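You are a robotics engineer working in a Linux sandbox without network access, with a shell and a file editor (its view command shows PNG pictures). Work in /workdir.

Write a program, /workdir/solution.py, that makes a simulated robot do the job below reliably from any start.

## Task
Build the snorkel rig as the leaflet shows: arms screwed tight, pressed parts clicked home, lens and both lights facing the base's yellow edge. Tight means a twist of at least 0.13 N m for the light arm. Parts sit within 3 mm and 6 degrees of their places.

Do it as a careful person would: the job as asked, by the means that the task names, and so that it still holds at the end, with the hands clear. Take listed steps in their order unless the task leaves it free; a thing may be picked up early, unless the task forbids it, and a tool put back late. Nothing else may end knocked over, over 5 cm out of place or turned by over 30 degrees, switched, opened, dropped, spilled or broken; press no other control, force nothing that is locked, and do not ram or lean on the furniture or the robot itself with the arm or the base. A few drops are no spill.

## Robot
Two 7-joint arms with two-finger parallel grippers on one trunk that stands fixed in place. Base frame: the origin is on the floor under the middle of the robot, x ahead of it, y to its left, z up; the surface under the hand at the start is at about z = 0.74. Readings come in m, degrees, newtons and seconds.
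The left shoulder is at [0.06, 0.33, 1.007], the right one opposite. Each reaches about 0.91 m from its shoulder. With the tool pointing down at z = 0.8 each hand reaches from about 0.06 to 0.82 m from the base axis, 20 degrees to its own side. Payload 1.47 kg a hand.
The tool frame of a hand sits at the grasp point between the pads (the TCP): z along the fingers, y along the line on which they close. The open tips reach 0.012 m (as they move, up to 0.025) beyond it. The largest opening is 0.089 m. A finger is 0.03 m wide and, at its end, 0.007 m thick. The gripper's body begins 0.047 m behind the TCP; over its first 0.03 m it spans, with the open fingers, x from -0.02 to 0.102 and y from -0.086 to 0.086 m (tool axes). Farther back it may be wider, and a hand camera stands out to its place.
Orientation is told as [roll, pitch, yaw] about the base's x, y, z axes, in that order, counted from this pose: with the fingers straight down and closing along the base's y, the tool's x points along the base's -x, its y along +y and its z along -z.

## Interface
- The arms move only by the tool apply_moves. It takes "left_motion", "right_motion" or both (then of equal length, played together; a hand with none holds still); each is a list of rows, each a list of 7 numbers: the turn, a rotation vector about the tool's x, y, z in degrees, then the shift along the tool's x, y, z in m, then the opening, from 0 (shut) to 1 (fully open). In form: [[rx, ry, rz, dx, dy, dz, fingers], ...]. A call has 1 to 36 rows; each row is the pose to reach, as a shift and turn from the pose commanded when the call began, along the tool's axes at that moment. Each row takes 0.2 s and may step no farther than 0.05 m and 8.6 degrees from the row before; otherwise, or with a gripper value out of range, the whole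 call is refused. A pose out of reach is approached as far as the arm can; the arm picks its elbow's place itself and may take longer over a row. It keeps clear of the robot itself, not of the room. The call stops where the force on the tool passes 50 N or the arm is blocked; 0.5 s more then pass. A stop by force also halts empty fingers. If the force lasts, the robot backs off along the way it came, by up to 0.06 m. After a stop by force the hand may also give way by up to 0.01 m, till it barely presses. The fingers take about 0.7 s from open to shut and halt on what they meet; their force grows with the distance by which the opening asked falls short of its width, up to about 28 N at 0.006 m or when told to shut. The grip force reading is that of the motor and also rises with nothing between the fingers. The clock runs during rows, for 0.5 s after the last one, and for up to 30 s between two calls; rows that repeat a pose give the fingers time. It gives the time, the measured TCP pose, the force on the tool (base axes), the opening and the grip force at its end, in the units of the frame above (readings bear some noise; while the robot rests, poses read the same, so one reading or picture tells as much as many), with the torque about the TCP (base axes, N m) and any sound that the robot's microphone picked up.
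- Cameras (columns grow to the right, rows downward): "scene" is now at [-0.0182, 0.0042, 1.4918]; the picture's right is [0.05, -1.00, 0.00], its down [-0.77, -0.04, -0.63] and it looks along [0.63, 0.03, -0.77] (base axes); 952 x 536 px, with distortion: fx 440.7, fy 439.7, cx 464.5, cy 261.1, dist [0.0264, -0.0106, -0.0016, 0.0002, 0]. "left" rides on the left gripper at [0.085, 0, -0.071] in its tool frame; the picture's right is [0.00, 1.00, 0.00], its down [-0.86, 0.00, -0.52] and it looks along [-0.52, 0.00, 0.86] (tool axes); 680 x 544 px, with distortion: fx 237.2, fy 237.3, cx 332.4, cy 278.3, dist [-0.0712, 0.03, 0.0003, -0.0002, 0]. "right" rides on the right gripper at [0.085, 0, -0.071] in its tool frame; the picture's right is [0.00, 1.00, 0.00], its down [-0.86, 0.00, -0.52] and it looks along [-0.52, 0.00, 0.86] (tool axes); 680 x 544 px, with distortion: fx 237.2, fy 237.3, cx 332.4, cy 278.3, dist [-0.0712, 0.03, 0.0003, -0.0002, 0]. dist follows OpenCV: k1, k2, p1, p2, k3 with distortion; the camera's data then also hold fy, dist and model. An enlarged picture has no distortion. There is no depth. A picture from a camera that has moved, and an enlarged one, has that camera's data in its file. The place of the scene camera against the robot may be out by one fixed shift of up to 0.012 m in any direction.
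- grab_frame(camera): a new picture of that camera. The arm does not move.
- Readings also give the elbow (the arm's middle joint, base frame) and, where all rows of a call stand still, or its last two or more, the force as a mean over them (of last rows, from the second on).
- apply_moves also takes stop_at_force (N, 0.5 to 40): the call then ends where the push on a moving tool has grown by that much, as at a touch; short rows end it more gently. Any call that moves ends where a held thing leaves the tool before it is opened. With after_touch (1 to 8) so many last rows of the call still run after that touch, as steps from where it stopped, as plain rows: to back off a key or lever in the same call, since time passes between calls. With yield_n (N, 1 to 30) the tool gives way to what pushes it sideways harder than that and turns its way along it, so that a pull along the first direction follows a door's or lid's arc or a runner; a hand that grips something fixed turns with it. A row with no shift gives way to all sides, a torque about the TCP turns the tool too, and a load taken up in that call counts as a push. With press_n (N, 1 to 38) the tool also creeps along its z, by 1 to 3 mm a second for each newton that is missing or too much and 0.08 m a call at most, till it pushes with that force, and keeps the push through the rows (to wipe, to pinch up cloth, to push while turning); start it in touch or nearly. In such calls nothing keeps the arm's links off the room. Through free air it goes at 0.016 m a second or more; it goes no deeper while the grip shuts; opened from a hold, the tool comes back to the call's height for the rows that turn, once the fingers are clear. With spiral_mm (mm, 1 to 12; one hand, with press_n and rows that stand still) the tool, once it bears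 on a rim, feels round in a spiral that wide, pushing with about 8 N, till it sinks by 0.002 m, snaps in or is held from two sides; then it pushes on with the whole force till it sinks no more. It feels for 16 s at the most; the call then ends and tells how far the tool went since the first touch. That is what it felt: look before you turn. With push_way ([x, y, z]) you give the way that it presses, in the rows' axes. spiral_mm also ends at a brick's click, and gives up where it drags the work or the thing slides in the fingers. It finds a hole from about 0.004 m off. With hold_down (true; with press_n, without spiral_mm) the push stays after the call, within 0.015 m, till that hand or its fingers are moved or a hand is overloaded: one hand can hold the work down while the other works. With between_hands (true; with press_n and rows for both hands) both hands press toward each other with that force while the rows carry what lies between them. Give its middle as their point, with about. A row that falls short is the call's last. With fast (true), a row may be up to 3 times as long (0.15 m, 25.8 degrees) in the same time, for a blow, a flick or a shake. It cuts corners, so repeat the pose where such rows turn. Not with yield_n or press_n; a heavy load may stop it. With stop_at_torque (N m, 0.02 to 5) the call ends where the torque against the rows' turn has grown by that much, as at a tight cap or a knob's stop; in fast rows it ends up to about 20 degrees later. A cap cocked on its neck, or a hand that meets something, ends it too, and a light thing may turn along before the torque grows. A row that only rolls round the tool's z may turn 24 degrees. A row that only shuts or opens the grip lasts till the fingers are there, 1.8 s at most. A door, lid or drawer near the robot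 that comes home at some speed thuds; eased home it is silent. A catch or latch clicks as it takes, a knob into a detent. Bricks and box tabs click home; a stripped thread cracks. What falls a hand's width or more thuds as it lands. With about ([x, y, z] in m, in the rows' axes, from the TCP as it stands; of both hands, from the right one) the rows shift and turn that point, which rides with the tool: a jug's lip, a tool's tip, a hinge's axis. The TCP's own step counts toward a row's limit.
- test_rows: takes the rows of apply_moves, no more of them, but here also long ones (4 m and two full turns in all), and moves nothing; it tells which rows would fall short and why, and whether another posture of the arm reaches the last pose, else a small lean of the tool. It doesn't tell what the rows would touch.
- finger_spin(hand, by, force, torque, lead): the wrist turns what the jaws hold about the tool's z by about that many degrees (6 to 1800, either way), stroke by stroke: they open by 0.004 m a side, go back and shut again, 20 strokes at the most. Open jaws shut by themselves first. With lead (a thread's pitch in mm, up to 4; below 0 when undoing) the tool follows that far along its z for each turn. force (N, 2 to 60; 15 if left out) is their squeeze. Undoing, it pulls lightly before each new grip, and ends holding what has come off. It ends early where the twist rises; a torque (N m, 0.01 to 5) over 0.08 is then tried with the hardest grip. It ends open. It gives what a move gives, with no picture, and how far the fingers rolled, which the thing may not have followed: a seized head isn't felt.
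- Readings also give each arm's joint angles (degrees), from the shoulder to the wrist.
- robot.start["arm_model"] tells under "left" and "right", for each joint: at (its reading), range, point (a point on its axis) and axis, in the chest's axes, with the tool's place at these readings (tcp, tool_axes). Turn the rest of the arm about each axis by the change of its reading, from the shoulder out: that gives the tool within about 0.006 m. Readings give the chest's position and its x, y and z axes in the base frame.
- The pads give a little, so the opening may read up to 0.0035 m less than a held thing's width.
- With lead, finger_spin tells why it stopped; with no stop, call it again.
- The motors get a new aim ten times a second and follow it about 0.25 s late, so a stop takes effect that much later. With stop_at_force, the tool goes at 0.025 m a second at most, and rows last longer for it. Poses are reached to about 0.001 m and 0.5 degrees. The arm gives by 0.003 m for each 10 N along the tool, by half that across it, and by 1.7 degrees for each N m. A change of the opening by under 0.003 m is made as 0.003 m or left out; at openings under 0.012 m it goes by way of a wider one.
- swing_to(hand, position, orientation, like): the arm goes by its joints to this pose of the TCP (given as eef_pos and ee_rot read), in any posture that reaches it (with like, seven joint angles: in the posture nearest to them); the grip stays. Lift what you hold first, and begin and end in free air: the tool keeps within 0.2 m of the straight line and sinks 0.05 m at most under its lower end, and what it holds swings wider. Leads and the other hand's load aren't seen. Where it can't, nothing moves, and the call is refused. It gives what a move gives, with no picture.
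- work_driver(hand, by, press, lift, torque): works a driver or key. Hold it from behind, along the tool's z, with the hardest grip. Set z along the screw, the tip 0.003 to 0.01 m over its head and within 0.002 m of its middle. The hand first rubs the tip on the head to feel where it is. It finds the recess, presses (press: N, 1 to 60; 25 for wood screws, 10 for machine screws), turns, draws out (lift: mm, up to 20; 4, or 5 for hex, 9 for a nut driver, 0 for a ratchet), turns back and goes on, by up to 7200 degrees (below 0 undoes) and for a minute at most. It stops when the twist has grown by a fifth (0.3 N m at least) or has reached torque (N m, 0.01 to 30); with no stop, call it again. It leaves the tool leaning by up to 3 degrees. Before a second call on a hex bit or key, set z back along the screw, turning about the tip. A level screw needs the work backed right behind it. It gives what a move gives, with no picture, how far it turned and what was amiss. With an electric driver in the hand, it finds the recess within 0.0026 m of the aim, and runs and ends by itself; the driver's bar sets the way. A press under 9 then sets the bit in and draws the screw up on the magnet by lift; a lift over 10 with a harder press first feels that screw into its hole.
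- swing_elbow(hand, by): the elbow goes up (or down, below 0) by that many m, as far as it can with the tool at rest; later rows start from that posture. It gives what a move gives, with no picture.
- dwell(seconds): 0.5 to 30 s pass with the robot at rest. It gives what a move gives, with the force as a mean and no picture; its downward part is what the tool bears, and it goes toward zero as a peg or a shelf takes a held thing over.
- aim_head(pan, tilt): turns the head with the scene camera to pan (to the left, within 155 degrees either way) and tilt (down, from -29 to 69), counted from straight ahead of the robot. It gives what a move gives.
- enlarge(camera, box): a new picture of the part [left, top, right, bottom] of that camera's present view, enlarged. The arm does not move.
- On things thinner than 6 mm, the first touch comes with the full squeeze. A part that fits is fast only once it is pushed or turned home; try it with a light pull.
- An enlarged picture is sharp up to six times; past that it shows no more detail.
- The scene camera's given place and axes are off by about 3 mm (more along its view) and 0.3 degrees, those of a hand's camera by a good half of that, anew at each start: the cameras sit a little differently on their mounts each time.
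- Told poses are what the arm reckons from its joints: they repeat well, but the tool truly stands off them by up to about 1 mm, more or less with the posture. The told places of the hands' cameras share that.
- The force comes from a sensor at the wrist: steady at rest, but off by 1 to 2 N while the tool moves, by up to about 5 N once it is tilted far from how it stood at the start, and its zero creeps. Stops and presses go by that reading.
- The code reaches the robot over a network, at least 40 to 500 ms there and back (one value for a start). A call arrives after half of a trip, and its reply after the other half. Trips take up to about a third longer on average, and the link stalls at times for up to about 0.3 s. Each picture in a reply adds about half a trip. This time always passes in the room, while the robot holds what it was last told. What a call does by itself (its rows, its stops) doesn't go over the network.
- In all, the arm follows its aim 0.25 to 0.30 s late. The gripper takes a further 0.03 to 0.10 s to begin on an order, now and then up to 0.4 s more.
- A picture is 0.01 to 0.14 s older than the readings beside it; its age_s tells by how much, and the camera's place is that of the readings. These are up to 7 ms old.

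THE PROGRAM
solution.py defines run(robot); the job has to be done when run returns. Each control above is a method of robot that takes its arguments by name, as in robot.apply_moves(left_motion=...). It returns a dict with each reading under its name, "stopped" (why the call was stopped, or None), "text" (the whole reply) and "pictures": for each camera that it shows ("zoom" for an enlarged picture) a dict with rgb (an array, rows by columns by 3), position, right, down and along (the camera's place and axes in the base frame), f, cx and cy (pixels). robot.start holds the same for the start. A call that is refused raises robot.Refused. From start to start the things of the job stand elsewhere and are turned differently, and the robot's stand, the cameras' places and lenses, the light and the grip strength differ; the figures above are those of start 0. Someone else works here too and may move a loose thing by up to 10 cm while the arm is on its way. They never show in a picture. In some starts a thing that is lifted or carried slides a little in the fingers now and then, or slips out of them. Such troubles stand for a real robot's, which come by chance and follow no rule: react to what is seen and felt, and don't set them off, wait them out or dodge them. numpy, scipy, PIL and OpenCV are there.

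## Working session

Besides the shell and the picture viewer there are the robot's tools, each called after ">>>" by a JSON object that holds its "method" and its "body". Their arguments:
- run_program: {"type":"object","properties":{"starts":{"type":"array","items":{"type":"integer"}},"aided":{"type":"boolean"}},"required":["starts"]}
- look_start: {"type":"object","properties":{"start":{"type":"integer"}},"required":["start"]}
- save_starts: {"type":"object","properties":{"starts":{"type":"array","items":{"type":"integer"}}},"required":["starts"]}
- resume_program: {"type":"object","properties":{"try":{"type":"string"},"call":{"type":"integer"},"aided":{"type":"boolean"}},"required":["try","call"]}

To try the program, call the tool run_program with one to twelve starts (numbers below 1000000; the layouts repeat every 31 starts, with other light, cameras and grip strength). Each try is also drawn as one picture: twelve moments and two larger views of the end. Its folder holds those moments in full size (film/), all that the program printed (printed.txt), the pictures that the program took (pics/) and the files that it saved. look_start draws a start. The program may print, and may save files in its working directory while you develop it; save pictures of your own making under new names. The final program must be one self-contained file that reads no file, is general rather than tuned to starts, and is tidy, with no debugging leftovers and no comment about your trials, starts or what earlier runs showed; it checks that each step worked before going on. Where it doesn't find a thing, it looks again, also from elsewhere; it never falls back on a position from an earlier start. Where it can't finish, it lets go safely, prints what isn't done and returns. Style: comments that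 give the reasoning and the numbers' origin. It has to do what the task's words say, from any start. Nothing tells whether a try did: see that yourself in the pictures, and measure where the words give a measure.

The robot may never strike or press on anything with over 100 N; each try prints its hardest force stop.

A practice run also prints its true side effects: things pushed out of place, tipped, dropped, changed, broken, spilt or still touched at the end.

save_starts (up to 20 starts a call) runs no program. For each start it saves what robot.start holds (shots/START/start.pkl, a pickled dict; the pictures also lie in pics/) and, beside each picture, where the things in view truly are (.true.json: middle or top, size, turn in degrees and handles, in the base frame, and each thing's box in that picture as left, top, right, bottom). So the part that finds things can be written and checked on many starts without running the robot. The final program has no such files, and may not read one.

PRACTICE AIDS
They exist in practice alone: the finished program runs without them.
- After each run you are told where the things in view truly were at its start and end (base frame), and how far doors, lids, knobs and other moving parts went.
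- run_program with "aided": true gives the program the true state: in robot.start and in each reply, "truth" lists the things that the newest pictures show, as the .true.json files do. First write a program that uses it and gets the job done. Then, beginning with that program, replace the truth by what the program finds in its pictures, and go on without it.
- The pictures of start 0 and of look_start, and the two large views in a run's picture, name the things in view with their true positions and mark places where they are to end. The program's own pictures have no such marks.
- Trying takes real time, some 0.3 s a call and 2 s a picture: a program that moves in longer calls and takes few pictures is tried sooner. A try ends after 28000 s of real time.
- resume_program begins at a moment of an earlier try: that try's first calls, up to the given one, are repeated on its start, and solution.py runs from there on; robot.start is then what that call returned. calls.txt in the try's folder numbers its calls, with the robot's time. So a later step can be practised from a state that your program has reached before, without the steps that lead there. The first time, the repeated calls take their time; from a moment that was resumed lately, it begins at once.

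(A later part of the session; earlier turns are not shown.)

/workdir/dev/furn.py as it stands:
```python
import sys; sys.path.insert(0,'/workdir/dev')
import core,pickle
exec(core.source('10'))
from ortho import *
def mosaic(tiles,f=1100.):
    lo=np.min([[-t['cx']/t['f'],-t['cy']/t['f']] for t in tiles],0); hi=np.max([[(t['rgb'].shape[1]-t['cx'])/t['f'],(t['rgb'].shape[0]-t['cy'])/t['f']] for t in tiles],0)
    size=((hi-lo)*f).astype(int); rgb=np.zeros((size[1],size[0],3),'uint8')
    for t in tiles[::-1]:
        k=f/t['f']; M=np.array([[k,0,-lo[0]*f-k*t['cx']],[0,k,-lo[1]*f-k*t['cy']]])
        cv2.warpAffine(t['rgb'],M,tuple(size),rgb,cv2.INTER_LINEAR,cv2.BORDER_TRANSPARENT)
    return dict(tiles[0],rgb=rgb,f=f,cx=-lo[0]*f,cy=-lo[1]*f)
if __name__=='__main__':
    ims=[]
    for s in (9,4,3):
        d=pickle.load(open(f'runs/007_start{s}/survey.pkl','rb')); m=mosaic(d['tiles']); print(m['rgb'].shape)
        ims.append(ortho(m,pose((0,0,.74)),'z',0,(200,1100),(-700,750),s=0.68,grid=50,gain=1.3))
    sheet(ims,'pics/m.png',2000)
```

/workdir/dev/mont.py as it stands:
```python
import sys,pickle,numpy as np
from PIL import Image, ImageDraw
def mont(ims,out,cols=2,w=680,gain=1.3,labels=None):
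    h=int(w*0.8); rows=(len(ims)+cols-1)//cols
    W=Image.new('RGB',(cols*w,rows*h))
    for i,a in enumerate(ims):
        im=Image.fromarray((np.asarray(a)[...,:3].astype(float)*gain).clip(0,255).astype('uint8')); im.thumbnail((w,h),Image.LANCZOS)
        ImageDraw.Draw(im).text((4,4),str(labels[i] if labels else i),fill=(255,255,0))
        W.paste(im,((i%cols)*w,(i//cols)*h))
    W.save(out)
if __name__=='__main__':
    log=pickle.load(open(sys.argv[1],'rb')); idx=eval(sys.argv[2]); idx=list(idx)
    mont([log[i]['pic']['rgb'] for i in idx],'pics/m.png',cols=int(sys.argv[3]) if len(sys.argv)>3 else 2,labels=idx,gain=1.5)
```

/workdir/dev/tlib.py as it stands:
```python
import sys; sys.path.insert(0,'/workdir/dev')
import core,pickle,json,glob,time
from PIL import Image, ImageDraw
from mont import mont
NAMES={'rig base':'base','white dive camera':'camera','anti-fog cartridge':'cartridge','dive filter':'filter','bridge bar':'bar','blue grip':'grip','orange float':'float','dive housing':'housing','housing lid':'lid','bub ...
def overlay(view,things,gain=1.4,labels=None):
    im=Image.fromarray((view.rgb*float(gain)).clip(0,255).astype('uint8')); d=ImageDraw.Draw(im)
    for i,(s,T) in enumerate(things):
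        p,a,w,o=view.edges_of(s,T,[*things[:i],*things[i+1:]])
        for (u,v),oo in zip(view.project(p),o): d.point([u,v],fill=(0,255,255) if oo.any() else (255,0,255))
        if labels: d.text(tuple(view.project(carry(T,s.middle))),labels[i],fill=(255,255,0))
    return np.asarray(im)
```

```bash
cd /workdir; cat dev/trace.py dev/t_mock.py dev/cases.py dev/mk dev/lg dev/ov.py dev/ed.py; ls runs
```

```text
# ---- dev tracing (never part of the final file)
import pickle as _pk, time as _tm, traceback as _tb, os as _os
from PIL import Image as _Im, ImageDraw as _Dr
_LOG=open('log.txt','w'); _S=dict(t=0,n=0,calls=0,b=None,v=0); _os.makedirs('ov',exist_ok=True); _os.makedirs('cases',exist_ok=True)
np.set_printoptions(suppress=True,linewidth=250)
def say(*a): print(f"[{_S['t']:.0f}s c{_S['calls']}]",*a,file=_LOG,flush=True)
def mm(v): return np.round(np.asarray(v)*1e3,1)
def fp(T): return 'None' if T is None else f"{mm(T[:3,3])}y{yaw_of(T):.1f}l{lean_of(T):.1f}"
def ft(T): y,l=yaw_and_lean(T); return f"{mm(T[:3,3]).round().astype(int)}y{y:.0f}l{np.round(l).astype(int)}"
def fd(A,B,about=None): d=offset_from(A,B,B[:3,3] if about is None else about); return f"d{mm(d[3:])}r{np.degrees(d[:3]).round(1)}"
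_NAMES={'rig base':'base','white dive camera':'camera','anti-fog cartridge':'cartridge','dive filter':'filter','bridge bar':'bar','blue grip':'grip','orange float':'float','dive housing':'housing','housing lid':'lid','bubble level':'level','light arm':'arm','dive light':'light'}
class _Robot:
    def __init__(s,r): s._r=r
    def __getattr__(s,k):
        f=getattr(s._r,k)
        if k in('start','Refused'): return f
        def g(**kw):
            _S['calls']+=1
            r=f(**kw); _S['t']=r.get('clock',_S['t']) or _S['t']
            if 'truth' in r: _S['truth']=r['truth']
            if k in('apply_moves','finger_spin','swing_to','dwell'):
                h=kw.get('hand') or ('left' if 'left_motion' in kw else 'right'); o={a:b for a,b in kw.items() if not a.endswith('_motion') and a not in('position','orientation','like','hand','push_way','stop_at_force')}
                extra={a:b for a,b in r.items() if not a.startswith(('left','right','chest','head','truth','pictures','text','clock','stopped'))}
                st=r['stopped']; st='FORCE' if st and 'as much as was asked' in st and k=='apply_moves' else st
                if o or (st and st!='FORCE') or extra or k=='finger_spin' or _S.get('tool') is not None:
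                    at=fd(pose(r[h+'_eef_pos'],_S['tool'][:3,:3]),_S['tool']).split('r')[0] if _S.get('tool') is not None else mm(r[h+'_eef_pos'])
                    say(f"   {k[:5]} {h[0]} {o or ''} {at} F{r[h+'_wrist_force']} Tz{r[h+'_wrist_torque'][2]} w{r[h+'_opening']*1e3:.1f} {st or ''} {extra or ''}")
                    if k=='finger_spin': say('      text:',[l for l in r['text'].split('\n') if not l.startswith(('left','right','chest','head','truth','clock'))][:6])
            return r
        return g
def _draw(view,things,tag,zone=None):
    im=_Im.fromarray((view.rgb*1.4).clip(0,255).astype('uint8')); d=_Dr.Draw(im)
    for i,(s,T) in enumerate(things):
        p,a,w,o=view.edges_of(s,T,[*things[:i],*things[i+1:]])
        for (u,v),oo in zip(view.project(p),o): d.rectangle([u,v,u+1,v+1] if view.size[0]<900 else [u,v,u,v],fill=(0,255,255) if oo.any() else (255,0,255))
    _S['n']+=1; d.text((4,16),f"{_S['n']} {tag}",fill=(255,255,0)); im.save(f"ov/{_S['n']:03d}_{tag}.jpg",quality=88); return f"#{_S['n']}"
def _pv(v): return dict(png=cv2.imencode('.png',v.rgb)[1],pose=v.pose,f=v.focal[0],c=v.centre)
def _case(tag,b,hand,views,**k):
    _pk.dump(dict(tag=tag,views=[_pv(v) for v in views],things=[(t.kind.name,t.loose,t.seat) for t in b.things],rim=b.rim,truth=_S.get('truth',[]),
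        hand=hand and dict(name=hand.name,aim=hand.aim,pose=hand.pose,opening=hand.opening,hold=hand.hold,held=hand.held and b.things.index(hand.held),width=hand.width,rgb=hand.camera.table_rgb,on_tool=hand.camera.on_tool),**k),open(f"cases/{_S['n']:03d}_{tag}.pkl",'wb'))
def _wrap(cls,name,before=None,after=None):
    if not hasattr(cls,name): return
    f=getattr(cls,name)
    def g(self,*a,**k):
        c=before(self,*a) if before else None; err=r=None
        try: r=f(self,*a,**k); return r
        except Trouble as e: err=e; raise
        finally:
            try: after and after(self,c,r,err,*a)
            except Exception: say('trace error',_tb.format_exc()[-300:])
    setattr(cls,name,g)
def _truth_err(kind,T):
    c=[t for t in _S.get('truth',[]) if _NAMES.get(t['name'])==kind.name]
    if not c or T is None: return ''
    h=carry(T,kind.shape.hull); m=(h.min(0)+h.max(0))/2 if _S.get('bbox') else carry(T,kind.shape.middle); t=min(c,key=lambda t:np.linalg.norm(m-t['centre']))
    return f"err{mm(m-t['centre'])}"+(f"y{wrapped(yaw_of(T)-t['yaw'],kind.period):.0f}" if kind.period and t['tilt']<20 else '')+f"t{t['tilt']}/{lean_of(T):.0f}" if np.linalg.norm(m-t['centre'])<.04 else ''
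def _a_inspect(s,c,r,e,hand,thing,*a):
    v,k,T,sc=s.seen; say('inspect',k.name,hand.name[0],fp(T) if not a else '',fd(min((T@sp for sp in k.spins),key=lambda P:angle_between(P,c)),c,carry(c,k.shape.middle)),round(sc,2),_truth_err(k,T),e or '',_draw(v,[(k.shape,T)],'in_'+k.name))
    _case('in_'+k.name,s.bench,hand,[v],index=s.bench.things.index(thing),before=c,T=T)
def _a_hold(s,c,r,e,hand,*a):
    vs,k,T,sc=s.seen; say('hold',k.name,f'w{hand.opening*1e3:.1f}',fd(hand.hold,c,np.array([0,0,.019])),np.round(sc,2),_truth_err(k,T),'SLID' if r else '',e or '',_draw(vs[0],[(k.shape,T)],'hold_'+k.name))
    _case('hold_'+k.name,s.bench,hand,vs,before=c)
def _a_rig(s,c,r,e,*a):
    vs,rig,met=s.seen; say('rig',fd(s.bench.base.pose,c),f'met{met:.2f}',_truth_err(s.bench.base.kind,s.bench.base.pose),e or '',_draw(vs[0],[*[t.body for t in rig],*(a[1] if len(a)>1 else [])],'rig')); _S['wide']=vs
def _a_sight(s,c,r,e,hand,seat):
    if e: return
    vs,rc,T,nom,met=s.seen2; say('mouth',rc.kind.name,fd(T,nom,seat.zone(s.bench)[0].mean(0)),f'met{met:.2f}',*[_draw(v,[(rc.kind.shape,T),(hand.held.kind.shape,hand.aim@hand.hold)]+s.bench.bodies(rc),'mouth_'+seat.kind.name) for v in vs])
    _case('sight_'+seat.kind.name,s.bench,hand,_S['wide'],zone=seat.zone(s.bench),receiver=s.bench.things.index(rc))
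def _a_verify(s,c,r,e,hand,seat):
    v,k,T,sc=s.seen; say('verify',k.name,fd(inverse(s.bench.base.pose)@T,seat.place,carry(seat.place,k.shape.middle)),np.round(sc,2),_truth_err(k,T),e or '',_draw(v,[(k.shape,T)],'ver_'+k.name))
    _case('ver_'+k.name,s.bench,hand,[v],index=s.bench.things.index(seat.thing) if seat.thing else None,T=T)
def _a_route(s,c,r,e,bench,hands,thing,seat,holder=None,*a):
    say('route',thing.kind.name,'held' if holder else '',f'{_tm.process_time()-c:.1f}s',' '.join(f"{hands[h].name[0]}{lean_of(s.poses[p]@s.tools[g]@pose(rotation=HANGING)):.0f}({s.cost[p,h,g]:.1f})d{1e3*s.firmness[g]:.0f}w{s.widths[g]*1e3:.0f}" for p,h,g in s.links) if s.found else 'NONE')
def _a_update(s,c,r,e,finder,*a):
    say('update',f'{_tm.process_time()-c[0]:.1f}s',*[f"{t.kind.name}:{getattr(t,'score',0) if t.pose is not None else 0:.2f}"+(' '+fp(t.pose) if len(c[1])<8 else '') for t in c[1] if t.seat is None and (len(c[1])<8 or t.pose is None or getattr(t,'score',1)<.7)],_draw(finder.view,s.bodies(),'survey'))
    _case('survey',s,None,[finder.view],missing=[s.things.index(t) for t in c[1]])
def _tool(T): _S['tool']=T
_wrap(Builder,'inspect',lambda s,h,t,*a:t.pose,_a_inspect)
_wrap(Builder,'measure_hold',lambda s,h,*a:h.hold,_a_hold)
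_wrap(Builder,'locate_rig',lambda s,*a:s.bench.base.pose,_a_rig)
_wrap(Builder,'sight',None,_a_sight)
_wrap(Builder,'verify',None,_a_verify)
_wrap(Builder,'insert',lambda s,h,seat,tool,*a:_tool(tool),lambda s,c,r,e,*a:r or (_tool(None),say('STUCK')))
_wrap(Builder,'let_go',lambda *a:_tool(None))
_wrap(Builder,'fill',lambda s,seat:say('=====',seat.kind.name,mm(seat.place[:3,3]),f'cpu{_tm.process_time():.0f}'),lambda s,c,r,e,seat:(_tool(None),e and say('TROUBLE',e)))
_wrap(Builder,'go',lambda s,*a:_S['t'],lambda s,c,r,e,h,goal,*a:(e or distance(goal,h.home)>.01) and say('go',h.name[0],ft(goal),f"{_S['t']-c:.0f}s",f"q{h.joints.round().astype(int)} at {ft(h.pose)} {e}" if e else ''))
_wrap(Builder,'set_up',None,lambda s,c,r,e:say('set up',*[t.kind.name+_truth_err(t.kind,t.pose)[3:].split(']')[0] for t in s.bench.placed() if _truth_err(t.kind,t.pose)]))
_wrap(Route,'__init__',lambda *a:_tm.process_time(),_a_route)
_wrap(Bench,'update',lambda s,*a:(_tm.process_time(),[t for t in s.things if t.pose is None]),_a_update)
_wrap(HandCamera,'calibrate',lambda s:s.on_tool,lambda s,c,r,e,*a:say('mount',s.name,fd(s.on_tool,c),r))
_run=run
def run(robot):
    try: _run(_Robot(robot))
    except Exception: say(_tb.format_exc()); print('EXC',_tb.format_exc()[-200:])
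    say('end',f'cpu{_tm.process_time():.0f}')
# kinematic mock: no real vision; runs the Builder on a surveyed bench to catch planning and Python bugs
exec(open('/workdir/dev/t_plan.py').read().split("if __name__")[0]); exec(core.source('99'))
class Mock:
    class Refused(Exception): pass
    def __init__(s):
        s.start=pickle.load(open('shots/0/start.pkl','rb')); s.r=dict(s.start); s.t=0; s.aim={}
        for h in('left','right'): s.aim[h]=pose(s.r[h+'_eef_pos'],HANGING)
    def rep(s,**k):
        for h,T in s.aim.items():
            s.r[h+'_eef_pos']=T[:3,3]; s.r[h+'_ee_rot']=Rotation.from_matrix(T[:3,:3]@HANGING).as_euler('xyz',degrees=True)
        s.r['stopped']=None; s.r['text']='twist'; return dict(s.r,heard='snap',**k)
    def apply_moves(s,**k):
        for h in('left','right'):
            rows=k.get(h+'_motion')
            if rows:
                A=s.aim[h]; prev=A; assert len(rows)<=36
                for r in rows:
                    T=A@pose(r[3:6],Rotation.from_rotvec(r[:3],degrees=True).as_matrix())
                    assert distance(T,prev)<=.05 and angle_between(T,prev)<=8.6,(distance(T,prev),angle_between(T,prev)); prev=T; s.t+=.2
                s.aim[h]=T; s.r[h+'_opening']=max(r[6]*.089,s.width if r[6]==0 else 0); s.t+=.8
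                hd=B.hands[h=='right']; j=list(s.r[h+'_joint angles']); j[6]=hd.side*hd.roll(T); s.r[h+'_joint angles']=j
        return s.rep()
    def swing_to(s,hand,position,orientation,like=None):
        s.aim[hand]=pose(position,Rotation.from_euler('xyz',orientation,degrees=True).as_matrix()@HANGING); s.r[hand+'_joint angles']=[0]*7; return s.rep()
    def finger_spin(s,**k): return s.rep()
    def aim_head(s,**k): return s.rep()
    def dwell(s,**k): return s.rep()
    def grab_frame(s,camera): return s.start
    def enlarge(s,camera,box):
        p=s.start['pictures'][camera]; assert 0<=box[0]<box[2]<=p['rgb'].shape[1] and 0<=box[1]<box[3]<=p['rgb'].shape[0],box
        k=170/(box[2]-box[0]); s.t+=.5
        return dict(pictures=dict(zoom=dict(p,dist=None,rgb=np.full((136,170,3),100,np.uint8),f=p['f']*k,fy=p['f']*k,cx=(p['cx']-box[0])*k,cy=(p['cy']-box[1])*k)))
_ri=Route.__init__
def ri(s,*a,**k):
    t=time.time(); _ri(s,*a,**k); 
    if s.found: R.width=s.width
    txt=' '.join(f"{s.hands[h].name[0]}{lean_of(s.poses[p]@s.tools[g]@pose(rotation=HANGING)):.0f}({s.cost[p,h,g]:.1f})d{1e3*s.firmness[g]:.0f}w{s.widths[g]*1e3:.0f}" for p,h,g in s.links) if s.found else 'NONE'
    if V and (len(a)<5 or not s.found) or len(a)<5 and (not s.found or len(s.links)>2+2*(s.kind.name=='light') or time.time()-t>8): print('  route',s.kind.name,f'{time.time()-t:.1f}s',txt)
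Route.__init__=ri
V='-v' in sys.argv
benches=[(a,load(a)) for a in sys.argv[1:] if a[0]!='-']
def fit(views,things,*a,**k): return things[0][1],0.8
Finder.score=lambda *a:(0.9,1.0); Finder.search=lambda *a,**k:[]; Bench.find_table=lambda *a:None; Bench.update=lambda *a:None
for f_,b in benches:
    R=Mock(); B=Builder(R); B.bench=b; t0=time.time()
    B.build(); print(f_,'robot time',round(R.t),'cpu',round(time.time()-t0),'seated',sum(t.seat is not None for t in B.bench.things),flush=True)
exec(open('/workdir/dev/tlib.py').read()); exec(core.source('40'))
np.set_printoptions(suppress=True,linewidth=200,precision=2)
def load_view(d,hand=None):
    P=d['pose']; v=View(dict(rgb=cv2.imdecode(d['png'],1),position=P[:3,3],right=P[:3,0],down=P[:3,1],along=P[:3,2],f=d['f'],cx=d['c'][0],cy=d['c'][1]))
    if hand: v.blockers=[(finger_shape(round(hand['opening']/MM)),hand['aim'])]
    return v
def load_case(f):
    c=pickle.load(open(f,'rb')); c['views']=[load_view(v,c['hand']) for v in c['views']]; b=Bench(); b.rim=c['rim']
    for t,(n,l,s) in zip(b.things,c['things']): t.loose,t.seat=l,s
    c['bench']=b; return c
def truth_of(c,name,near):
    ts=[t for t in c['truth'] if NAMES.get(t['name'])==name]
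    t=min(ts,key=lambda t:np.linalg.norm(np.array(t['centre'])-near)) if ts else None
    return t if t and np.linalg.norm(np.array(t['centre'])-near)<.03 else None
#!/bin/bash
cd /workdir && python3 dev/mkexp.py 99 "$@" dev/trace.py && python3 dev/names.py
#!/bin/bash
# lg RUN
grep -v "text: \[\]" /workdir/runs/$1/log.txt | grep -v "route.*held.* [lr][0-9]*([0-9.]*)d[0-9]*w[0-9]*$" | sed 's/stopped in row [0-9]* ([a-z]* hand)://; s/; the commanded.*//; s/  */ /g; s/\[ /[/g; s/\. / /g; s/\.\]/]/g; s/-0\([] ]\)/0\1/g; s/^\[\([0-9]*\)s c\([0-9]*\)\]/\1c\2/' | cut -c1-${W:-220}
import sys,glob; sys.path.insert(0,'/workdir/dev')
from mont import *
run=sys.argv[1]; idx=list(eval(sys.argv[2])) if ',' in sys.argv[2] or 'range' in sys.argv[2] else [int(sys.argv[2])]
fs=[glob.glob(f'runs/{run}/ov/{i:03d}_*')[0] for i in idx]
cols=int(sys.argv[3]) if len(sys.argv)>3 else 2
mont([Image.open(f) for f in fs],'pics/m.png',cols=cols,w=min(680,1500//cols) if cols>1 else 1400,gain=1.0,labels=['']*len(fs))
def sub(f,*pairs):
    f='/workdir/'+f; s=open(f).read()
    for a,b in zip(pairs[::2],pairs[1::2]):
        assert s.count(a)==1,(f,a,s.count(a)); s=s.replace(a,b)
    open(f,'w').write(s)
def between(f,a,b,new):
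    """replace from a up to (not including) b"""
    f='/workdir/'+f; s=open(f).read(); assert s.count(a)==1,(a,s.count(a)); i=s.index(a); j=s.index(b,i+1) if b else len(s)
    open(f,'w').write(s[:i]+new+s[j:])
002_start1
003_start1
005_start1
006_start1
007_start0
007_start15
007_start3
007_start4
007_start7
007_start9
008_start13
009_start1
009_start4
010_start1
010_start4
011_start1
012_start1
013_start0
013_start1
013_start2
013_start4
013_start5
013_start6
014_start4
014_start5
```

View /workdir/start0/pics/000_scene.png

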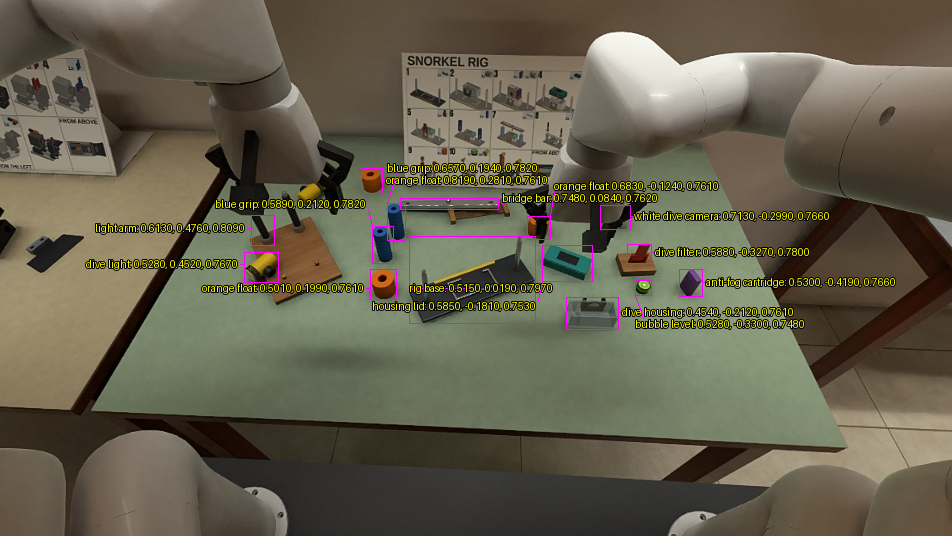

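```bash
cd /workdir; cat dev/t_plan.py dev/tlib.py dev/core.py dev/mkexp.py; W=170 dev/lg 013_start0 | head -90
```

```text
exec(open('/workdir/dev/tlib.py').read()); exec(core.source('40'))
from furn import mosaic
import os
class Fake:
    def __init__(s,d): s.start=d
def load(f_):
    d=pickle.load(open(f_,'rb')); c=f_+'.bench'; b=Bench()
    if not os.path.exists(c):
        v=View(mosaic(d['tiles']) if 'tiles' in d else d['pic']); f=Finder(v,table_colour(v),np.array([.6,0,.74])); b.find_table(f); b.update(f)
        pickle.dump((b.rim,[t.loose for t in b.things]),open(c,'wb'))
    b.rim,L=pickle.load(open(c,'rb'))
    for t,l in zip(b.things,L): t.loose=l
    return b
if __name__=='__main__':
  print({k:len(v.grasps) for k,v in KINDS.items()})
  for f_ in sys.argv[1:]:
    b=load(f_); r=Fake(pickle.load(open('shots/0/start.pkl','rb'))); hands=[Hand(r,'left'),Hand(r,'right')]; print(f_, len(b.cloud()))
    for step in leaflet_steps():
        for seat in step:
            th=min((t for t in b.all(seat.kind.name) if t.seat is None),key=lambda t:distance(t.pose,seat.pose(b)))
            t0=time.time(); R=Route(b,hands,th,seat)
            txt=' '.join(f"{hands[h].name[0]}{lean_of(R.poses[p]@R.tools[g]@pose(rotation=HANGING)):.0f}({R.cost[p,h,g]:.1f})"+(f'd{1e3*([0]+[x[2] for x in th.kind.grasps])[g+1]:.0f}w{R.widths[g]*1e3:.0f}' if i%2==0 else ' |') for i,(p,h,g) in enumerate(R.links)) if R.found else 'NONE'
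            print(f'  {seat.kind.name:9s} {time.time()-t0:4.1f}s n={R.checked.sum():4d}',txt)
            th.loose=None; th.seat=seat.place; seat.thing=th
import sys; sys.path.insert(0,'/workdir/dev')
import core,pickle,json,glob,time
from PIL import Image, ImageDraw
from mont import mont
NAMES={'rig base':'base','white dive camera':'camera','anti-fog cartridge':'cartridge','dive filter':'filter','bridge bar':'bar','blue grip':'grip','orange float':'float','dive housing':'housing','housing lid':'lid','bubble level':'level','light arm':'arm','dive light':'light'}
def overlay(view,things,gain=1.4,labels=None):
    im=Image.fromarray((view.rgb*float(gain)).clip(0,255).astype('uint8')); d=ImageDraw.Draw(im)
    for i,(s,T) in enumerate(things):
        p,a,w,o=view.edges_of(s,T,[*things[:i],*things[i+1:]])
        for (u,v),oo in zip(view.project(p),o): d.point([u,v],fill=(0,255,255) if oo.any() else (255,0,255))
        if labels: d.text(tuple(view.project(carry(T,s.middle))),labels[i],fill=(255,255,0))
    return np.asarray(im)
import glob,os
_root=os.path.dirname(os.path.dirname(os.path.abspath(__file__)))
def source(upto='99'):
    return '\n\n'.join(open(f).read().rstrip('\n')+'\n' for f in sorted(glob.glob(_root+'/src/*.py')) if os.path.basename(f)[:2]<=upto)
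import sys; sys.path.insert(0,'/workdir/dev')
import core
extra=''.join(open(f).read()+'\n' for f in sys.argv[2:])
open('/workdir/solution.py','w').write(core.source(sys.argv[1])+'\n'+extra)
0c2 mount left d[0.6 0.2 -0.6]r[0 0 0] 0.7518663185251744
4c5 mount right d[-0.7 0.5 3.2]r[0.1 -0.1 -0.1] 0.7692240859068283
11c13 update 20.1s bar:0.53 camera:0.68 housing:0.62 #1
37c14 go l [524 16 900]y-153l[0 0] 26s 
37c15 inspect base l [514 18.4 739.9]y116.6l0.1 d[-9.3 3.1 -0.1]r[0.2 0.1 -0.3] 0.8 err[-0.1 -0.3 -0.1]y-0t0/0 #2
37c15 set up base[-0.1 -0.3 -0.1 float[-0.7 -0.7 0 float[-1 0.5 0 float[-0.5 1.1 0 float[-1.1 -1.1 0 grip[-0.7 0.5 0.5 grip[-1.1 0.8 0.5 lid[-0.9 -0.4 -0.1 cartridge[-1.4
37c15 ===== housing [0 0 10.5] cpu24
37c15 route housing 0.1s l0(0.4)d30w38 l0(0.3)d30w38
43c16 go l [443 -180 836]y91l[0 0] 6s 
44c18 inspect housing l [447.4 -212.1 739.8]y90.5l0.0 d[4.3 -1 -0.3]r[0.1 -0.1 -0.1] 0.8 err[-0.1 0 -0.2]y-0t0/0 #3
49c21 inspect housing l d[0.1 0.3 0.1]r[0.2 0 0 ] 0.83 err[0 0.2 -0.1]y-1t0/0 #4
57c25 go l [511 79 813]y117l[0 0] 3s 
57c28 hold housing w38.0 d[-0.2 -0.1 0.1]r[0 0.2 0.1] [0.87] err[-0.7 0.3 -0.6]y-0t0/0 #5
57c28 rig d[-0.2 0.2 0.5]r[-0.1 -0.1 0 ] met0.76 err[-0.3 0 0.5]y-0t0/0 #6
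57c28 mouth base d[0.1 -0.3 0.1]r[0.1 -0.1 0 ] met0.83 #7
61c30 apply l d[0.5 -0.1 5.1] F[-0.2, 0.9, 0.5] Tz-0.02 w38.0 FORCE 
62c31 apply l d[0.5 -0.4 6.1] F[0.4, 0.2, -0.7] Tz0.01 w38.0 
63c32 apply l d[0.5 -0.1 4.5] F[0.0, 0.1, -0.6] Tz0.0 w38.0 FORCE 
64c33 apply l d[0.5 -0.1 4.6] F[-0.2, -0.1, -0.7] Tz-0.01 w38.0 
66c34 apply l d[0.5 0.1 0.8] F[-0.6, 0.3, 0.3] Tz0.0 w38.0 FORCE 
66c35 apply l d[0.5 0.1 0.6] F[-1.8, 1.4, 3.8] Tz-0.02 w38.0 
68c36 apply l d[0.4 0.1 0.5] F[-1.8, 2.2, 7.4] Tz0.0 w38.0 
68c37 apply l d[0.5 0.2 0.4] F[-4.5, 4.3, 13.7] Tz-0.02 w38.0 
70c38 apply l d[0.1 0.3 -0.1] F[-5.2, 4.8, 17.6] Tz-0.02 w38.0 
71c39 apply l d[-0.1 0.3 -0.6] F[-4.8, 4.3, 22.5] Tz-0.01 w38.0 {'heard': 'snap'}
72c40 apply l d[-0.1 0.2 -0.6] F[2.7, -1.6, 8.7] Tz0.06 w38.0 
75c43 verify housing d[0.3 0.1 -0.2]r[0.4 0 0.1] [0.87 1 ] err[-0.5 0.4 -0.1]y-0t0/0 #8
75c43 ===== cartridge [33.2 0 14.3] cpu27
75c43 route cartridge 1.8s r0(1.3)d12w29 r0(1.3)d12w29
84c45 go r [529 -420 865]y109l[0 0] 3s 
85c47 inspect cartridge r [529.7 -418.3 739.7]y108.1l0.0 d[1.1 1.5 -0.3]r[-0.1 0 -0.4] 0.99 err[-0.3 0.7 -0.3]y0t0/0 #9
89c50 inspect cartridge r d[0.1 -0.9 1.7]r[0.5 0 -0.1] 0.91 err[-0.2 -0.2 1.5]y-0t0/0 #10
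100c54 go r [532 37 878]y-63l[0 0] 8s 
100c57 hold cartridge w28.9 d[-1.9 0.1 1.3]r[-0.2 0.9 0 ] [0.9] err[0.5 -0.6 -0.9]y1t1/1 #11
100c57 rig d[0.3 -0.5 -0.1]r[-0.1 0.1 0.3] met0.72 err[0.1 -0.7 0.5]y-0t0/0 #12
100c57 mouth housing d[-0.1 0.1 0 ]r[0 0 0] met0.84 #13
108c59 apply r d[0.8 0.5 -0.4] F[0.4, 0.0, 0.3] Tz0.0 w28.9 FORCE 
111c62 verify cartridge d[1.1 -0.1 1.6]r[-0.1 1.7 0 ] [0.92 0.55] err[-1.2 0.4 1.4]y0t0/2 #14
111c62 ===== camera [-8 0 14.3] cpu30
111c62 route camera 0.5s r0(1.1)d12w30 r0(0.8)d12w30
118c63 go r [712 -300 865]y86l[0 0] 8s 
120c65 inspect camera r [712.7 -299.4 739.7]y-93.8l0.1 d[0.9 0.7 -0.3]r[0.1 0 -0.1] 0.96 err[0 -0.5 -0.1]y0t0/0 #15
124c68 inspect camera r d[0.1 0 0.1]r[0 -0.3 0.1] 0.89 err[0.2 -0.5 0 ]y0t0/0 #16
136c72 go r [507 -22 878]y-63l[0 0] 8s 
136c75 hold camera w30.0 d[-0.2 -0.1 0.3]r[-0.6 0.3 -0.1] [0.89] err[-0.4 -0.2 0.6]y-0t1/1 #17
136c75 rig d[-0.1 0.2 0 ]r[0 0 0.1] met0.75 err[0 -0.6 0.4]y0t0/0 #18
136c75 mouth housing d[-0.5 0.8 0.1]r[0 0 -0.1] met0.71 #19
140c77 apply r d[0.1 0.3 35.1] F[0.1, -0.1, -1.3] Tz0.0 w30.0 FORCE 
141c78 apply r d[0.2 0.3 36 ] F[0.1, -0.1, -1.4] Tz0.0 w30.0 
146c79 apply r d[0.4 0 -0.1] F[0.2, 0.0, 0.1] Tz0.0 w30.0 FORCE 
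148c82 verify camera d[0.2 0.4 -0.4]r[1.2 0.1 0 ] [0.95 0.83] err[-1 -1.3 -0.5]y0t0/1 #20
148c82 ===== lid [0 0 46.5] cpu33
148c82 route lid 0.2s r0(0.5)d16w45 r0(0.6)d16w45
152c83 go r [584 -181 830]y-115l[0 0] 3s 
153c85 inspect lid r [584.1 -181.2 740.2]y-114.7l0.5 d[0 0.3 0.2]r[-0.4 0.2 0 ] 0.9 err[-0.9 -0.1 0 ]y0t0/0 #21
157c88 inspect lid r d[-0.4 -0.7 0.1]r[0 0.1 0 ] 0.92 err[-1.2 -0.7 0.2]y0t0/1 #22
165c92 go r [503 -14 857]y-63l[0 0] 4s 
165c95 hold lid w44.9 d[0.3 -0.1 -0.5]r[0.2 -0.6 -0.3] [0.96] err[-0.8 -0.2 -0.4]y-0t0/1 #23
165c95 rig d[-0.1 0.2 -0.1]r[0 0 -0.1] met0.63 err[-0.1 -0.3 0.3]y-0t0/0 #24
165c95 mouth housing d[0.1 -0.2 -0.3]r[0 0.1 -0.1] met0.77 #25
171c97 apply r d[0.1 0.1 2.7] F[-0.1, -0.2, 0.6] Tz0.0 w44.9 FORCE 
172c98 apply r d[0.2 0.1 2.5] F[-1.0, -0.7, 3.1] Tz-0.02 w44.9 
173c99 apply r d[0.2 0.4 2.1] F[-1.3, -1.9, 7.5] Tz0.0 w44.9 
174c100 apply r d[-0.1 0.1 1 ] F[-3.1, -3.2, 11.6] Tz0.02 w44.9 {'heard': 'snap'}
175c101 apply r d[-0.2 0.1 1 ] F[0.4, 1.0, 4.0] Tz0.0 w44.9 
178c104 verify lid d[-1.1 -0.6 0.5]r[0 1.4 0 ] [0.95 1 ] err[1.1 -0.6 0.2]y-0t0/1 #26
178c104 ===== filter [-8 -26.6 13.7] cpu34
178c104 route filter 1.1s r0(1.1)d8w5 r0(1.1)d8w5
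186c105 go r [586 -328 890]y97l[0 0] 8s 
188c107 inspect filter r [588.2 -327.5 746.2]y95.2l0.2 d[1.7 0.1 0.2]r[0 -0.2 -1.7] 0.97 err[0.1 -0.5 0.2]y-1t0/0 #27
192c110 inspect filter r d[-0.2 0 0.1]r[0 -0.1 -0.7] 0.98 err[-0.1 -0.5 0.2]y-1t0/0 #28
204c114 go r [573 39 914]y-63l[0 0] 8s 
204c117 hold filter w4.8 d[-2 0.1 1.6]r[-0.1 0.5 -0.3] [0.87] err[1 -1.4 -2 ]y0t0/0 #29
204c117 rig d[0 -0.1 0.4]r[0.1 -0.1 -0.1] met0.71 err[-0.1 -0.5 0.7]y-0t0/0 #30
204c117 mouth housing d[-0.4 0.4 0 ]r[0 0 0.2] met0.67 #31
211c119 apply r d[0.5 -0.7 27.2] F[1.1, -0.3, 0.5] Tz-0.02 w4.8 FORCE 
212c120 apply r d[0.3 -0.6 27.3] F[0.9, -0.8, 0.6] Tz-0.01 w4.8 
213c121 apply r d[0.4 -0.5 27.4] F[0.7, -0.2, 0.7] Tz-0.01 w4.8 FORCE 
213c121 STUCK
217c123 go r [571 41 916]y-63l[0 0] 1s 
217c126 hold filter w4.8 d[-0.1 0 0.1]r[0.5 0 -0.4] [0.87] err[1 -1.3 -2.3]y1t0/0 #32
217c126 rig d[-0.1 -0.2 -0.1]r[0 0 0.1] met0.71 err[-0.2 -0.7 0.7]y0t0/0 #33
217c126 mouth housing d[-0.4 0.5 0 ]r[0 0 0.2] met0.68 #34
223c128 apply r d[0.2 -0.1 27.9] F[0.5, 0.1, 0.2] Tz-0.01 w4.8 FORCE 
224c129 apply r d[0.1 0.2 28.2] F[0.1, -0.2, 0.2] Tz0.0 w4.8 
226c130 apply r d[0.5 0 27.9] F[0.3, 0.1, 0.2] Tz-0.01 w4.8 FORCE 
232c131 apply r {'press_n': 8, 'spiral_mm': 3} d[-0.2 -1.5 -2 ] F[0.8, 0.2, 0.8] Tz-0.01 w4.8 it sank and bears again, or is held from two sides
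233c132 apply r d[-0.2 -1.5 -2 ] F[0.1, -0.2, 0.9] Tz0.0 w4.8 
236c135 verify filter d[1.1 0.5 0.6]r[0.1 0.6 -0.3] [0.95 0.85] err[-1.7 0.6 1 ]y-0t0/1 #35
236c135 ===== grip [-100 0 10] cpu38
```

```bash
cd /workdir; cat runs/01*/log.txt | grep -o "'heard': '[^']*'" | sort | uniq -c; cat runs/01*/log.txt | grep spiral | sed 's/.* w[0-9.]* //' | sort | uniq -c; grep -h "finge" runs/013_start0/log.txt | cut -c1-260 | head -5; grep -h "left the tool" runs/*/log.txt | cut -c1-250 | head -4; grep -h "^.*hold " runs/01[0-3]_start1/log.txt | cut -c1-150; cat dev/t_survey.py; cp -r src /tmp/src_013
```

```text
     19 'heard': 'snap'
      2 'heard': 'thud'
      1  {'the left tool went since the first touch': [-0.0003, -0.0001, -0.0726]}
      1  {'the left tool went since the first touch': [-0.0019, 0.0014, -0.0794]}
      1  {'the right tool went since the first touch': [0.0019, 0.0013, -0.0617]}
      1 [122s c59]   PUSH spiral d[-6.2 -4.9 11.7]r[ 0.1 -1.   2.5] [ 3.  -1.1  8.6]
      1 [142s c61]   PUSH spiral d[-2.4  0.1  4.2]r[ 0.4 -0.   1. ] [0.1 0.2 0.7]
      1 [178s c90]   PUSH spiral d[ 8.2  1.5 39. ]r[ 1.1  0.1 -1.3] [ 0.  -0.1  2.7]
      1 [234s c127]   PUSH spiral d[ 0.3 -3.3  4.6]r[-0.7 -2.6 -0.3] [-0.3  0.3  1.2]
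      1 [308s c166]   PUSH spiral d[ 0.8  5.1 -1.3]r[-1.   0.2  0. ] [-0.1 -0.1 -0.4]
      1 [459s c279]   PUSH spiral d[-1.2 -1.  30.1]r[-0.1  1.2  0. ] [0.7 0.7 0.3]
      1 stop=None {'the right tool went since the first touch': [-0.0013, -0.0009, -0.0761]}
      1 stop=None {'the right tool went since the first touch': [-0.0067, -0.0052, 0.0007]}
      1 stop=stopped in row 3 (right hand): it sank and bears again, or is held from two sides; the commanded pose is now the measured one {'the right tool went since the first touch': [-0.0007, -0.0012, -0.0162]}
      1 stop=stopped in row 3 (right hand): it sank and bears again, or is held from two sides; the commanded pose is now the measured one {'the right tool went since the first touch': [-0.0028, -0.0006, 0.0]}
      1 stop=stopped in row 3 (right hand): it sank and bears again, or is held from two sides; the commanded pose is now the measured one {'the right tool went since the first touch': [0.0005, 0.0044, -0.0364]}
      1 stop=stopped in row 3 (right hand): it sank and bears again, or is held from two sides; the commanded pose is now the measured one {'the right tool went since the first touch': [0.0034, -0.0036, -0.0089]}
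      1 stopped in row 3 (left hand): it sank and bears again, or is held from two sides; the commanded pose is now the measured one {'the left tool went since the first touch': [-0.0001, 0.0, -0.0095]}
      1 stopped in row 3 (left hand): it sank and bears again, or is held from two sides; the commanded pose is now the measured one {'the left tool went since the first touch': [-0.0006, -0.0009, -0.0177]}
      1 stopped in row 3 (left hand): it sank and bears again, or is held from two sides; the commanded pose is now the measured one {'the left tool went since the first touch': [-0.0011, -0.0008, -0.0378]}
      1 stopped in row 3 (left hand): it sank and bears again, or is held from two sides; the commanded pose is now the measured one {'the left tool went since the first touch': [-0.0019, -0.0002, -0.0094]}
      1 stopped in row 3 (left hand): it sank and bears again, or is held from two sides; the commanded pose is now the measured one {'the left tool went since the first touch': [-0.0021, -0.0009, -0.0261]}
      1 stopped in row 3 (left hand): it sank and bears again, or is held from two sides; the commanded pose is now the measured one {'the left tool went since the first touch': [-0.0026, 0.0023, -0.031]}
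      1 stopped in row 3 (left hand): it sank and bears again, or is held from two sides; the commanded pose is now the measured one {'the left tool went since the first touch': [0.0002, 0.0002, -0.0061]}
      1 stopped in row 3 (left hand): it sank and bears again, or is held from two sides; the commanded pose is now the measured one {'the left tool went since the first touch': [0.0004, 0.0, -0.0276]}
      1 stopped in row 3 (left hand): it sank and bears again, or is held from two sides; the commanded pose is now the measured one {'the left tool went since the first touch': [0.001, -0.0016, -0.0614]}
      1 stopped in row 3 (left hand): it sank and bears again, or is held from two sides; the commanded pose is now the measured one {'the left tool went since the first touch': [0.0014, -0.0015, -0.0598]}
      1 stopped in row 3 (right hand): it sank and bears again, or is held from two sides; the commanded pose is now the measured one {'the right tool went since the first touch': [-0.0001, -0.0031, -0.0118]}
      1 stopped in row 3 (right hand): it sank and bears again, or is held from two sides; the commanded pose is now the measured one {'the right tool went since the first touch': [-0.0005, -0.0005, -0.006]}
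      1 stopped in row 3 (right hand): it sank and bears again, or is held from two sides; the commanded pose is now the measured one {'the right tool went since the first touch': [-0.0012, 0.0, -0.0062]}
      1 stopped in row 3 (right hand): it sank and bears again, or is held from two sides; the commanded pose is now the measured one {'the right tool went since the first touch': [-0.0014, -0.0014, -0.0294]}
      1 stopped in row 3 (right hand): it sank and bears again, or is held from two sides; the commanded pose is now the measured one {'the right tool went since the first touch': [-0.0014, 0.0002, -0.029]}
      1 stopped in row 3 (right hand): it sank and bears again, or is held from two sides; the commanded pose is now the measured one {'the right tool went since the first touch': [-0.003, -0.0002, -0.0304]}
      1 stopped in row 3 (right hand): it sank and bears again, or is held from two sides; the commanded pose is now the measured one {'the right tool went since the first touch': [-0.0044, -0.0004, -0.0317]}
      1 stopped in row 3 (right hand): it sank and bears again, or is held from two sides; the commanded pose is now the measured one {'the right tool went since the first touch': [0.0005, -0.002, -0.03]}
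[357s c217]    apply_moves r {} -> p[497.2 -66.1 932.4] F[-0.1, 0.8, 0.2] T[-0.1, -0.01, -0.01] w0.0 stop=stopped in row 6 (right hand): the held thing left the tool; the commanded pose is now the measured one {'heard': 'thud'}
[341s c186]    apply_moves r {} -> p[ 437.3 -196.3  852.2] F[0.2, -0.1, -0.5] T[0.0, 0.02, 0.0] w0.0 stop=stopped in row 4 (right hand): the held thing left the tool; the commanded pose is now the measured one 
[158s c76]    apply l  [ 447.7 -117.6  909.7] F[0.2, 0.3, 0.2] Tz0.0 w0.0 stopped in row 4 (left hand): the held thing left the tool; the commanded pose is now the measured one 
[309s c149]    apply r  [ 551.2 -186.6  974.6] F[-0.2, 1.2, 0.5] Tz0.02 w0.0 stopped in row 15 (right hand): the held thing left the tool; the commanded pose is now the measured one {'heard': 'thud'}
[98s c44] hold housing w38.1 d[ 0.4 -0.6  0.3]r[0.1 0.5 0.5] [0.79] err[0.4 0.1 1.8] yaw127.0 tilt0  #14
[102s c46] hold housing w38.1 d[ 0.2 -0.1 -0.1]r[-0.4 -0.  -0. ] [0.71] err[1.2 0.  2.8] yaw90.0 tilt0  
[107s c51] hold housing w38.1 d[-0.3  0.1 -0.5]r[ 0.2  0.  -0.1] [0.71] err[ 1.6 -0.2  2.1] yaw89.0 tilt0  
[109s c53] hold housing w38.1 d[ 0.2 -0.2 -0. ]r[-0.1 -0.  -0. ] [0.7] err[ 1.6 -0.3  3.1] yaw89.0 tilt0  
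[151s c79] hold cartridge w28.8 d[-0.6 -0.5  0.8]r[-0.5 -0.1 -0.4] [0.9] err[0.7 0.3 1.4] yaw-69.0 tilt0  #21
[158s c81] hold cartridge w28.8 d[ 0.5  1.5 -1.7]r[ 0.1 -0.9  0.1] [0.8] err[0.8 1.1 3.4] yaw88.0 tilt1  
[160s c83] hold cartridge w28.8 d[-0.3 -0.5  1.5]r[0.6 1.1 0.4] [0.94] err[0.7 0.  1.7] yaw90.0 tilt1  
[162s c85] hold cartridge w28.8 d[-0.4  0.4 -0.1]r[-0.1 -0.  -0.1] [0.95] err[ 1.6 -0.8  2.2] yaw90.0 tilt1  
[164s c87] hold cartridge w28.8 d[-0.  -0.1  0.1]r[0.  0.1 0.1] [0.94] err[ 1.4 -0.7  2.1] yaw90.0 tilt1  
[207s c110] hold camera w30.1 d[ 1.  -1.7  0.4]r[-0.4 -2.   0.2] [0.61 0.61 0.82 0.5  0.36 0.55 0.46 0.51 0.34 0.23 0.22] err[ 1.9 -0.2  2.7] yaw-53.0
[214s c112] hold camera w30.1 d[-2.1  1.2 -0.5]r[0.3 0.3 0.1] [0.79] err[ 0.3 -0.3  2.9] yaw90.0 tilt2  
[215s c114] hold camera w30.1 d[1.  0.3 0.9]r[-0.2  1.6 -0.2] [0.88] err[ 1.1 -0.3  2.4] yaw91.0 tilt1  
[220s c119] hold camera w30.1 d[-0.7 -0.2 -0.2]r[-0.  -0.3 -0. ] [0.8] err[ 0.3 -1.4  2.3] yaw90.0 tilt1  
[222s c121] hold camera w30.1 d[-1.5  0.5  1.4]r[-0.2 -0.8  0.2] [0.72] err[ 0.3 -2.   0.7] yaw90.0 tilt1  
[262s c147] hold lid w44.8 d[ 0.8  0.7 -0.3]r[ 0.1  0.4 -0.6] [0.69 0.69 0.64 0.59 0.42 0.63 0.43 0.36 0.35 0.34 0.3 ] err[ 0.8 -0.6  1.4] yaw88.0 til
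[266s c149] hold lid w44.8 d[-0.9 -0.2 -0.7]r[0.5 2.6 0.7] [0.68 0.68 0.52 0.63 0.41 0.68 0.45 0.32 0.24 0.32 0.28] err[ 1.1 -1.8  2.3] yaw90.0 tilt0 
[271s c154] hold lid w44.8 d[1.  0.3 0.8]r[-0.6 -2.6 -0.7] [0.63 0.63 0.69 0.51 0.69 0.41 0.43 0.51 0.27 0.29 0.34] err[ 1.4 -0.8  1.3] yaw92.0 tilt2 
[276s c159] hold lid w44.8 d[0.  0.2 0.1]r[-0.  0.  0.] [0.7] err[ 1.3 -0.8  0.8] yaw90.0 tilt0  
[308s c182] hold filter w22.1 d[-0.7 -0.3  0.5]r[0.3 0.1 0.1] [0.92] err[1.  0.2 1.9] yaw-84.0 tilt0  #44
[312s c184] hold filter w22.1 d[ 0.2 -0.  -0.2]r[ 0.1 -0.1  0.1] [0.92] err[1.1 0.3 2.3] yaw-89.0 tilt1  
[318s c189] hold filter w22.1 d[ 0.2  0.3 -0.3]r[-0.1  0.1 -0.3] [0.94] err[ 0.6 -0.5  2. ] yaw-90.0 tilt1  
[322s c194] hold filter w22.1 d[-0.2 -0.2  0.1]r[0. 0. 0.] [0.92] err[ 0.5 -0.3  1.8] yaw-90.0 tilt1  
[354s c216] hold grip w26.9 d[-6.7  0.7 -3. ]r[ -0.  -10.2   0.1] [0.52 0.52 0.49 0.64 0.45 0.28 0.27 0.39 0.48 0.4  0.23] err[1.3 0.3 4.7] yaw15.0 ti
[385s c235] hold grip w26.9 d[-4.4 -0.1 12.8]r[-0.1  0.6  0.2] [0.57 0.57 0.71 0.69 0.72 0.54 0.78 0.29 0.35 0.44 0.57] err[  1.3  -6.6 -13.2] yaw6.0 
[391s c237] hold grip w26.9 d[ 0.2 -0.7  0.8]r[-0.2 -1.   0.1] [0.79] err[-10.8   7.1  -6.5] yaw94.0 tilt0  #56
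[422s c258] hold grip w26.9 d[-7.5  0.6 -3.7]r[  0.4 -11.1   0.1] [0.54 0.54 0.49 0.62 0.49 0.36 0.3  0.41 0.5  0.16 0.28] err[1.5 0.5 5.4] yaw93.0 ti
[425s c260] hold grip w26.9 d[ 0.6 -0.   0.4]r[-0.3  0.  -0.1] [0.66 0.66 0.57 0.47 0.5  0.55 0.42 0.36 0.3  0.33 0.29] err[ 0.7 -0.2  5.1] yaw49.0 ti
[428s c263] hold grip w26.9 d[ 0.2 -0.8 -0.7]r[ 0.4 -0.3  0.1] [0.66 0.66 0.52 0.51 0.51 0.54 0.49 0.4  0.39 0.33 0.35] err[1.5 0.2 6.1] yaw51.0 tilt1
[433s c268] hold grip w26.9 d[-0.2 -0.1 -0.8]r[-0.   0.2  0. ] [0.66 0.66 0.52 0.48 0.45 0.52 0.31 0.36 0.37 0.29 0.28] err[1.3 0.1 5.6] yaw53.0 tilt1
[438s c273] hold grip w26.9 d[-0.4  0.6  1.8]r[-0.3  0.6 -0.1] [0.66 0.66 0.37 0.47 0.5  0.55 0.43 0.24 0.21 0.34 0.3 ] err[ 0.7 -0.1  4.9] yaw53.0 ti
[490s c300] hold grip w27.2 d[-5.8 -0.9 10.7]r[ 0.1 -1.1  0.2] [0.58 0.58 0.7  0.61 0.58 0.45 0.47 0.59 0.58 0.44 0.49] err[ -4.2   2.3 -11.3] yaw78.0
[494s c302] hold grip w27.2 d[-3.  -0.4  5.2]r[-0.1 -3.9  0. ] [0.67 0.67 0.75 0.44 0.64 0.47 0.43 0.55 0.5  0.34 0.34] err[ -3.5   2.8 -16.5] yaw66.0
[497s c304] hold grip w27.2 d[-0.5  1.4 -0.9]r[-0.3 -0.5 -0. ] [0.74] err[ -1.    3.1 -16.9] yaw33.0 tilt5  #70
[532s c326] hold grip w27.2 d[-6.7 -0.2 -3.3]r[  0.2 -10.7   0. ] [0.6  0.6  0.64 0.67 0.64 0.44 0.42 0.5  0.64 0.37 0.35] err[ 0.3 -0.4  1.6] yaw34.0
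[535s c328] hold grip w27.2 d[-23.4  -0.3  -7.3]r[  0.4 -27.6   0.2] [0.67 0.67 0.62 0.6  0.65 0.58 0.46 0.69 0.52 0.4  0.42] err[-3.9  1.3  0.8] yaw6
[539s c330] hold grip w27.2 d[22.2 -0.4 18.6]r[-0.3 27.8 -0.1] [0.58 0.58 0.53 0.51 0.39 0.53 0.49 0.4  0.4  0.66 0.66] err[ 3.2 -5.1 -7.9] yaw33.0 ti
[576s c352] hold grip w26.9 d[-6.2 -1.  13.1]r[-0.3 -3.7  0.5] [0.58 0.58 0.71 0.68 0.7  0.58 0.82 0.27 0.34 0.45 0.6 ] err[  4.4  -5.3 -10.7] yaw29.0
[582s c354] hold grip w26.9 d[ 0.2 -0.3  0.3]r[-0.  -0.5  0. ] [0.8] err[-8.3  6.1 -6.9] yaw72.0 tilt4  #81
[606s c374] hold grip w26.9 d[-6.9 -1.2 -3.5]r[  0.1 -11.2  -0.1] [0.61 0.61 0.66 0.71 0.57 0.49 0.56 0.67 0.67 0.42 0.5 ] err[1.8 0.4 1.4] yaw71.0 ti
[610s c376] hold grip w26.9 d[-12.6   1.4  -1.6]r[ -1.6 -19.9  -0.5] [0.51 0.51 0.6  0.66 0.65 0.42 0.6  0.67 0.49 0.3  0.52] err[2.9 0.5 2.5] yaw76.0
[66s c28] hold housing w38.1 d[ 0.2 -0.  -0.6]r[0.1 0.1 0.3] [0.85] err[ 0.3 -0.4  0.7]y-0t0/1   #5
[78s c37] hold housing w38.1 d[-0.  0. -0.]r[ 0.   0.  -0.1] [0.72 0.72] err[ 0.2 -0.6  0.5]y0t1/0   #8
[122s c60] hold cartridge w28.8 d[-0.1  0.   0.2]r[ 0.1  0.2 -0.3] [0.94] err[ 0.3  0.1 -0.2]y0t0/0   #14
[198s c92] hold camera w62.4 d[-0.3  0.   1.2]r[-1.3  0.3  1.5] [0.91] err[0.4 0.2 0.8]y0t0/1   #23
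[231s c110] hold camera w30.1 d[-0.3 -0.1  0. ]r[ 0.1 -0.2  0.1] [0.82] err[0.3 0.1 0.8]y0t1/0   #26
[269s c129] hold lid w44.8 d[-0.1  0.2 -0.4]r[ 0.2  0.3 -0.2] [0.89] err[ 0.5 -0.  -0.1]y0t1/1   #32
exec(open('/workdir/dev/tlib.py').read()); exec(core.source('28'))
from furn import mosaic
ims=[]
def compare(b,truth):
    out=[];seen=set()
    for t in truth:
        k=(t['name'],tuple(t['centre']))
        if k in seen or t['name'] not in NAMES: continue
        seen.add(k); c=[x for x in b.all(NAMES[t['name']]) if x.pose is not None]
        if not c: out.append(f"MISSING {t['name']}"); continue
        x=min(c,key=lambda x:np.linalg.norm(x.middle-t['centre'])); e=(x.middle-t['centre'])*1e3
        dy=wrapped(yaw_of(x.pose)-t['yaw'],x.kind.period) if x.kind.period and t['tilt']<20 else 0
        out.append((x.kind.name,e,dy,lean_of(x.pose)-t['tilt']))
    med=np.median([o[1] for o in out if not isinstance(o,str)],0)
    return f'med {med.round(1)} '+' '.join(o if isinstance(o,str) else f'{o[0]}:{(o[1]-med).round()},{o[2]:.0f},{o[3]:.0f}' for o in out if isinstance(o,str) or np.abs(o[1]-med).max()>4 or abs(o[2])>3 or abs(o[3])>4)
if __name__=='__main__':
  for f_ in sys.argv[1:]:
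    d=pickle.load(open(f_,'rb')); v=View(mosaic(d['tiles']) if 'tiles' in d else d['pic'])
    t0=time.time(); f=Finder(v,table_colour(v),np.array([.6,0,.74])); b=Bench(); b.find_table(f); t1=time.time(); b.update(f)
    print(f_,round(t1-t0,1),round(time.time()-t1,1),' '.join(f"{t.kind.name}:{getattr(t,'score',0):.2f}" for t in b.things if getattr(t,'score',1)<0.78)); print('   ',compare(b,d['truth']))
    ims.append(overlay(v,b.bodies(),labels=[t.kind.name for t in b.placed()]))
  ims=ims[-2:]
  W=Image.new('RGB',(ims[0].shape[1],sum(i.shape[0] for i in ims)))
  for i,a in enumerate(ims): W.paste(Image.fromarray(a),(0,i*ims[0].shape[0]))
  W.save('pics/m.png')
```

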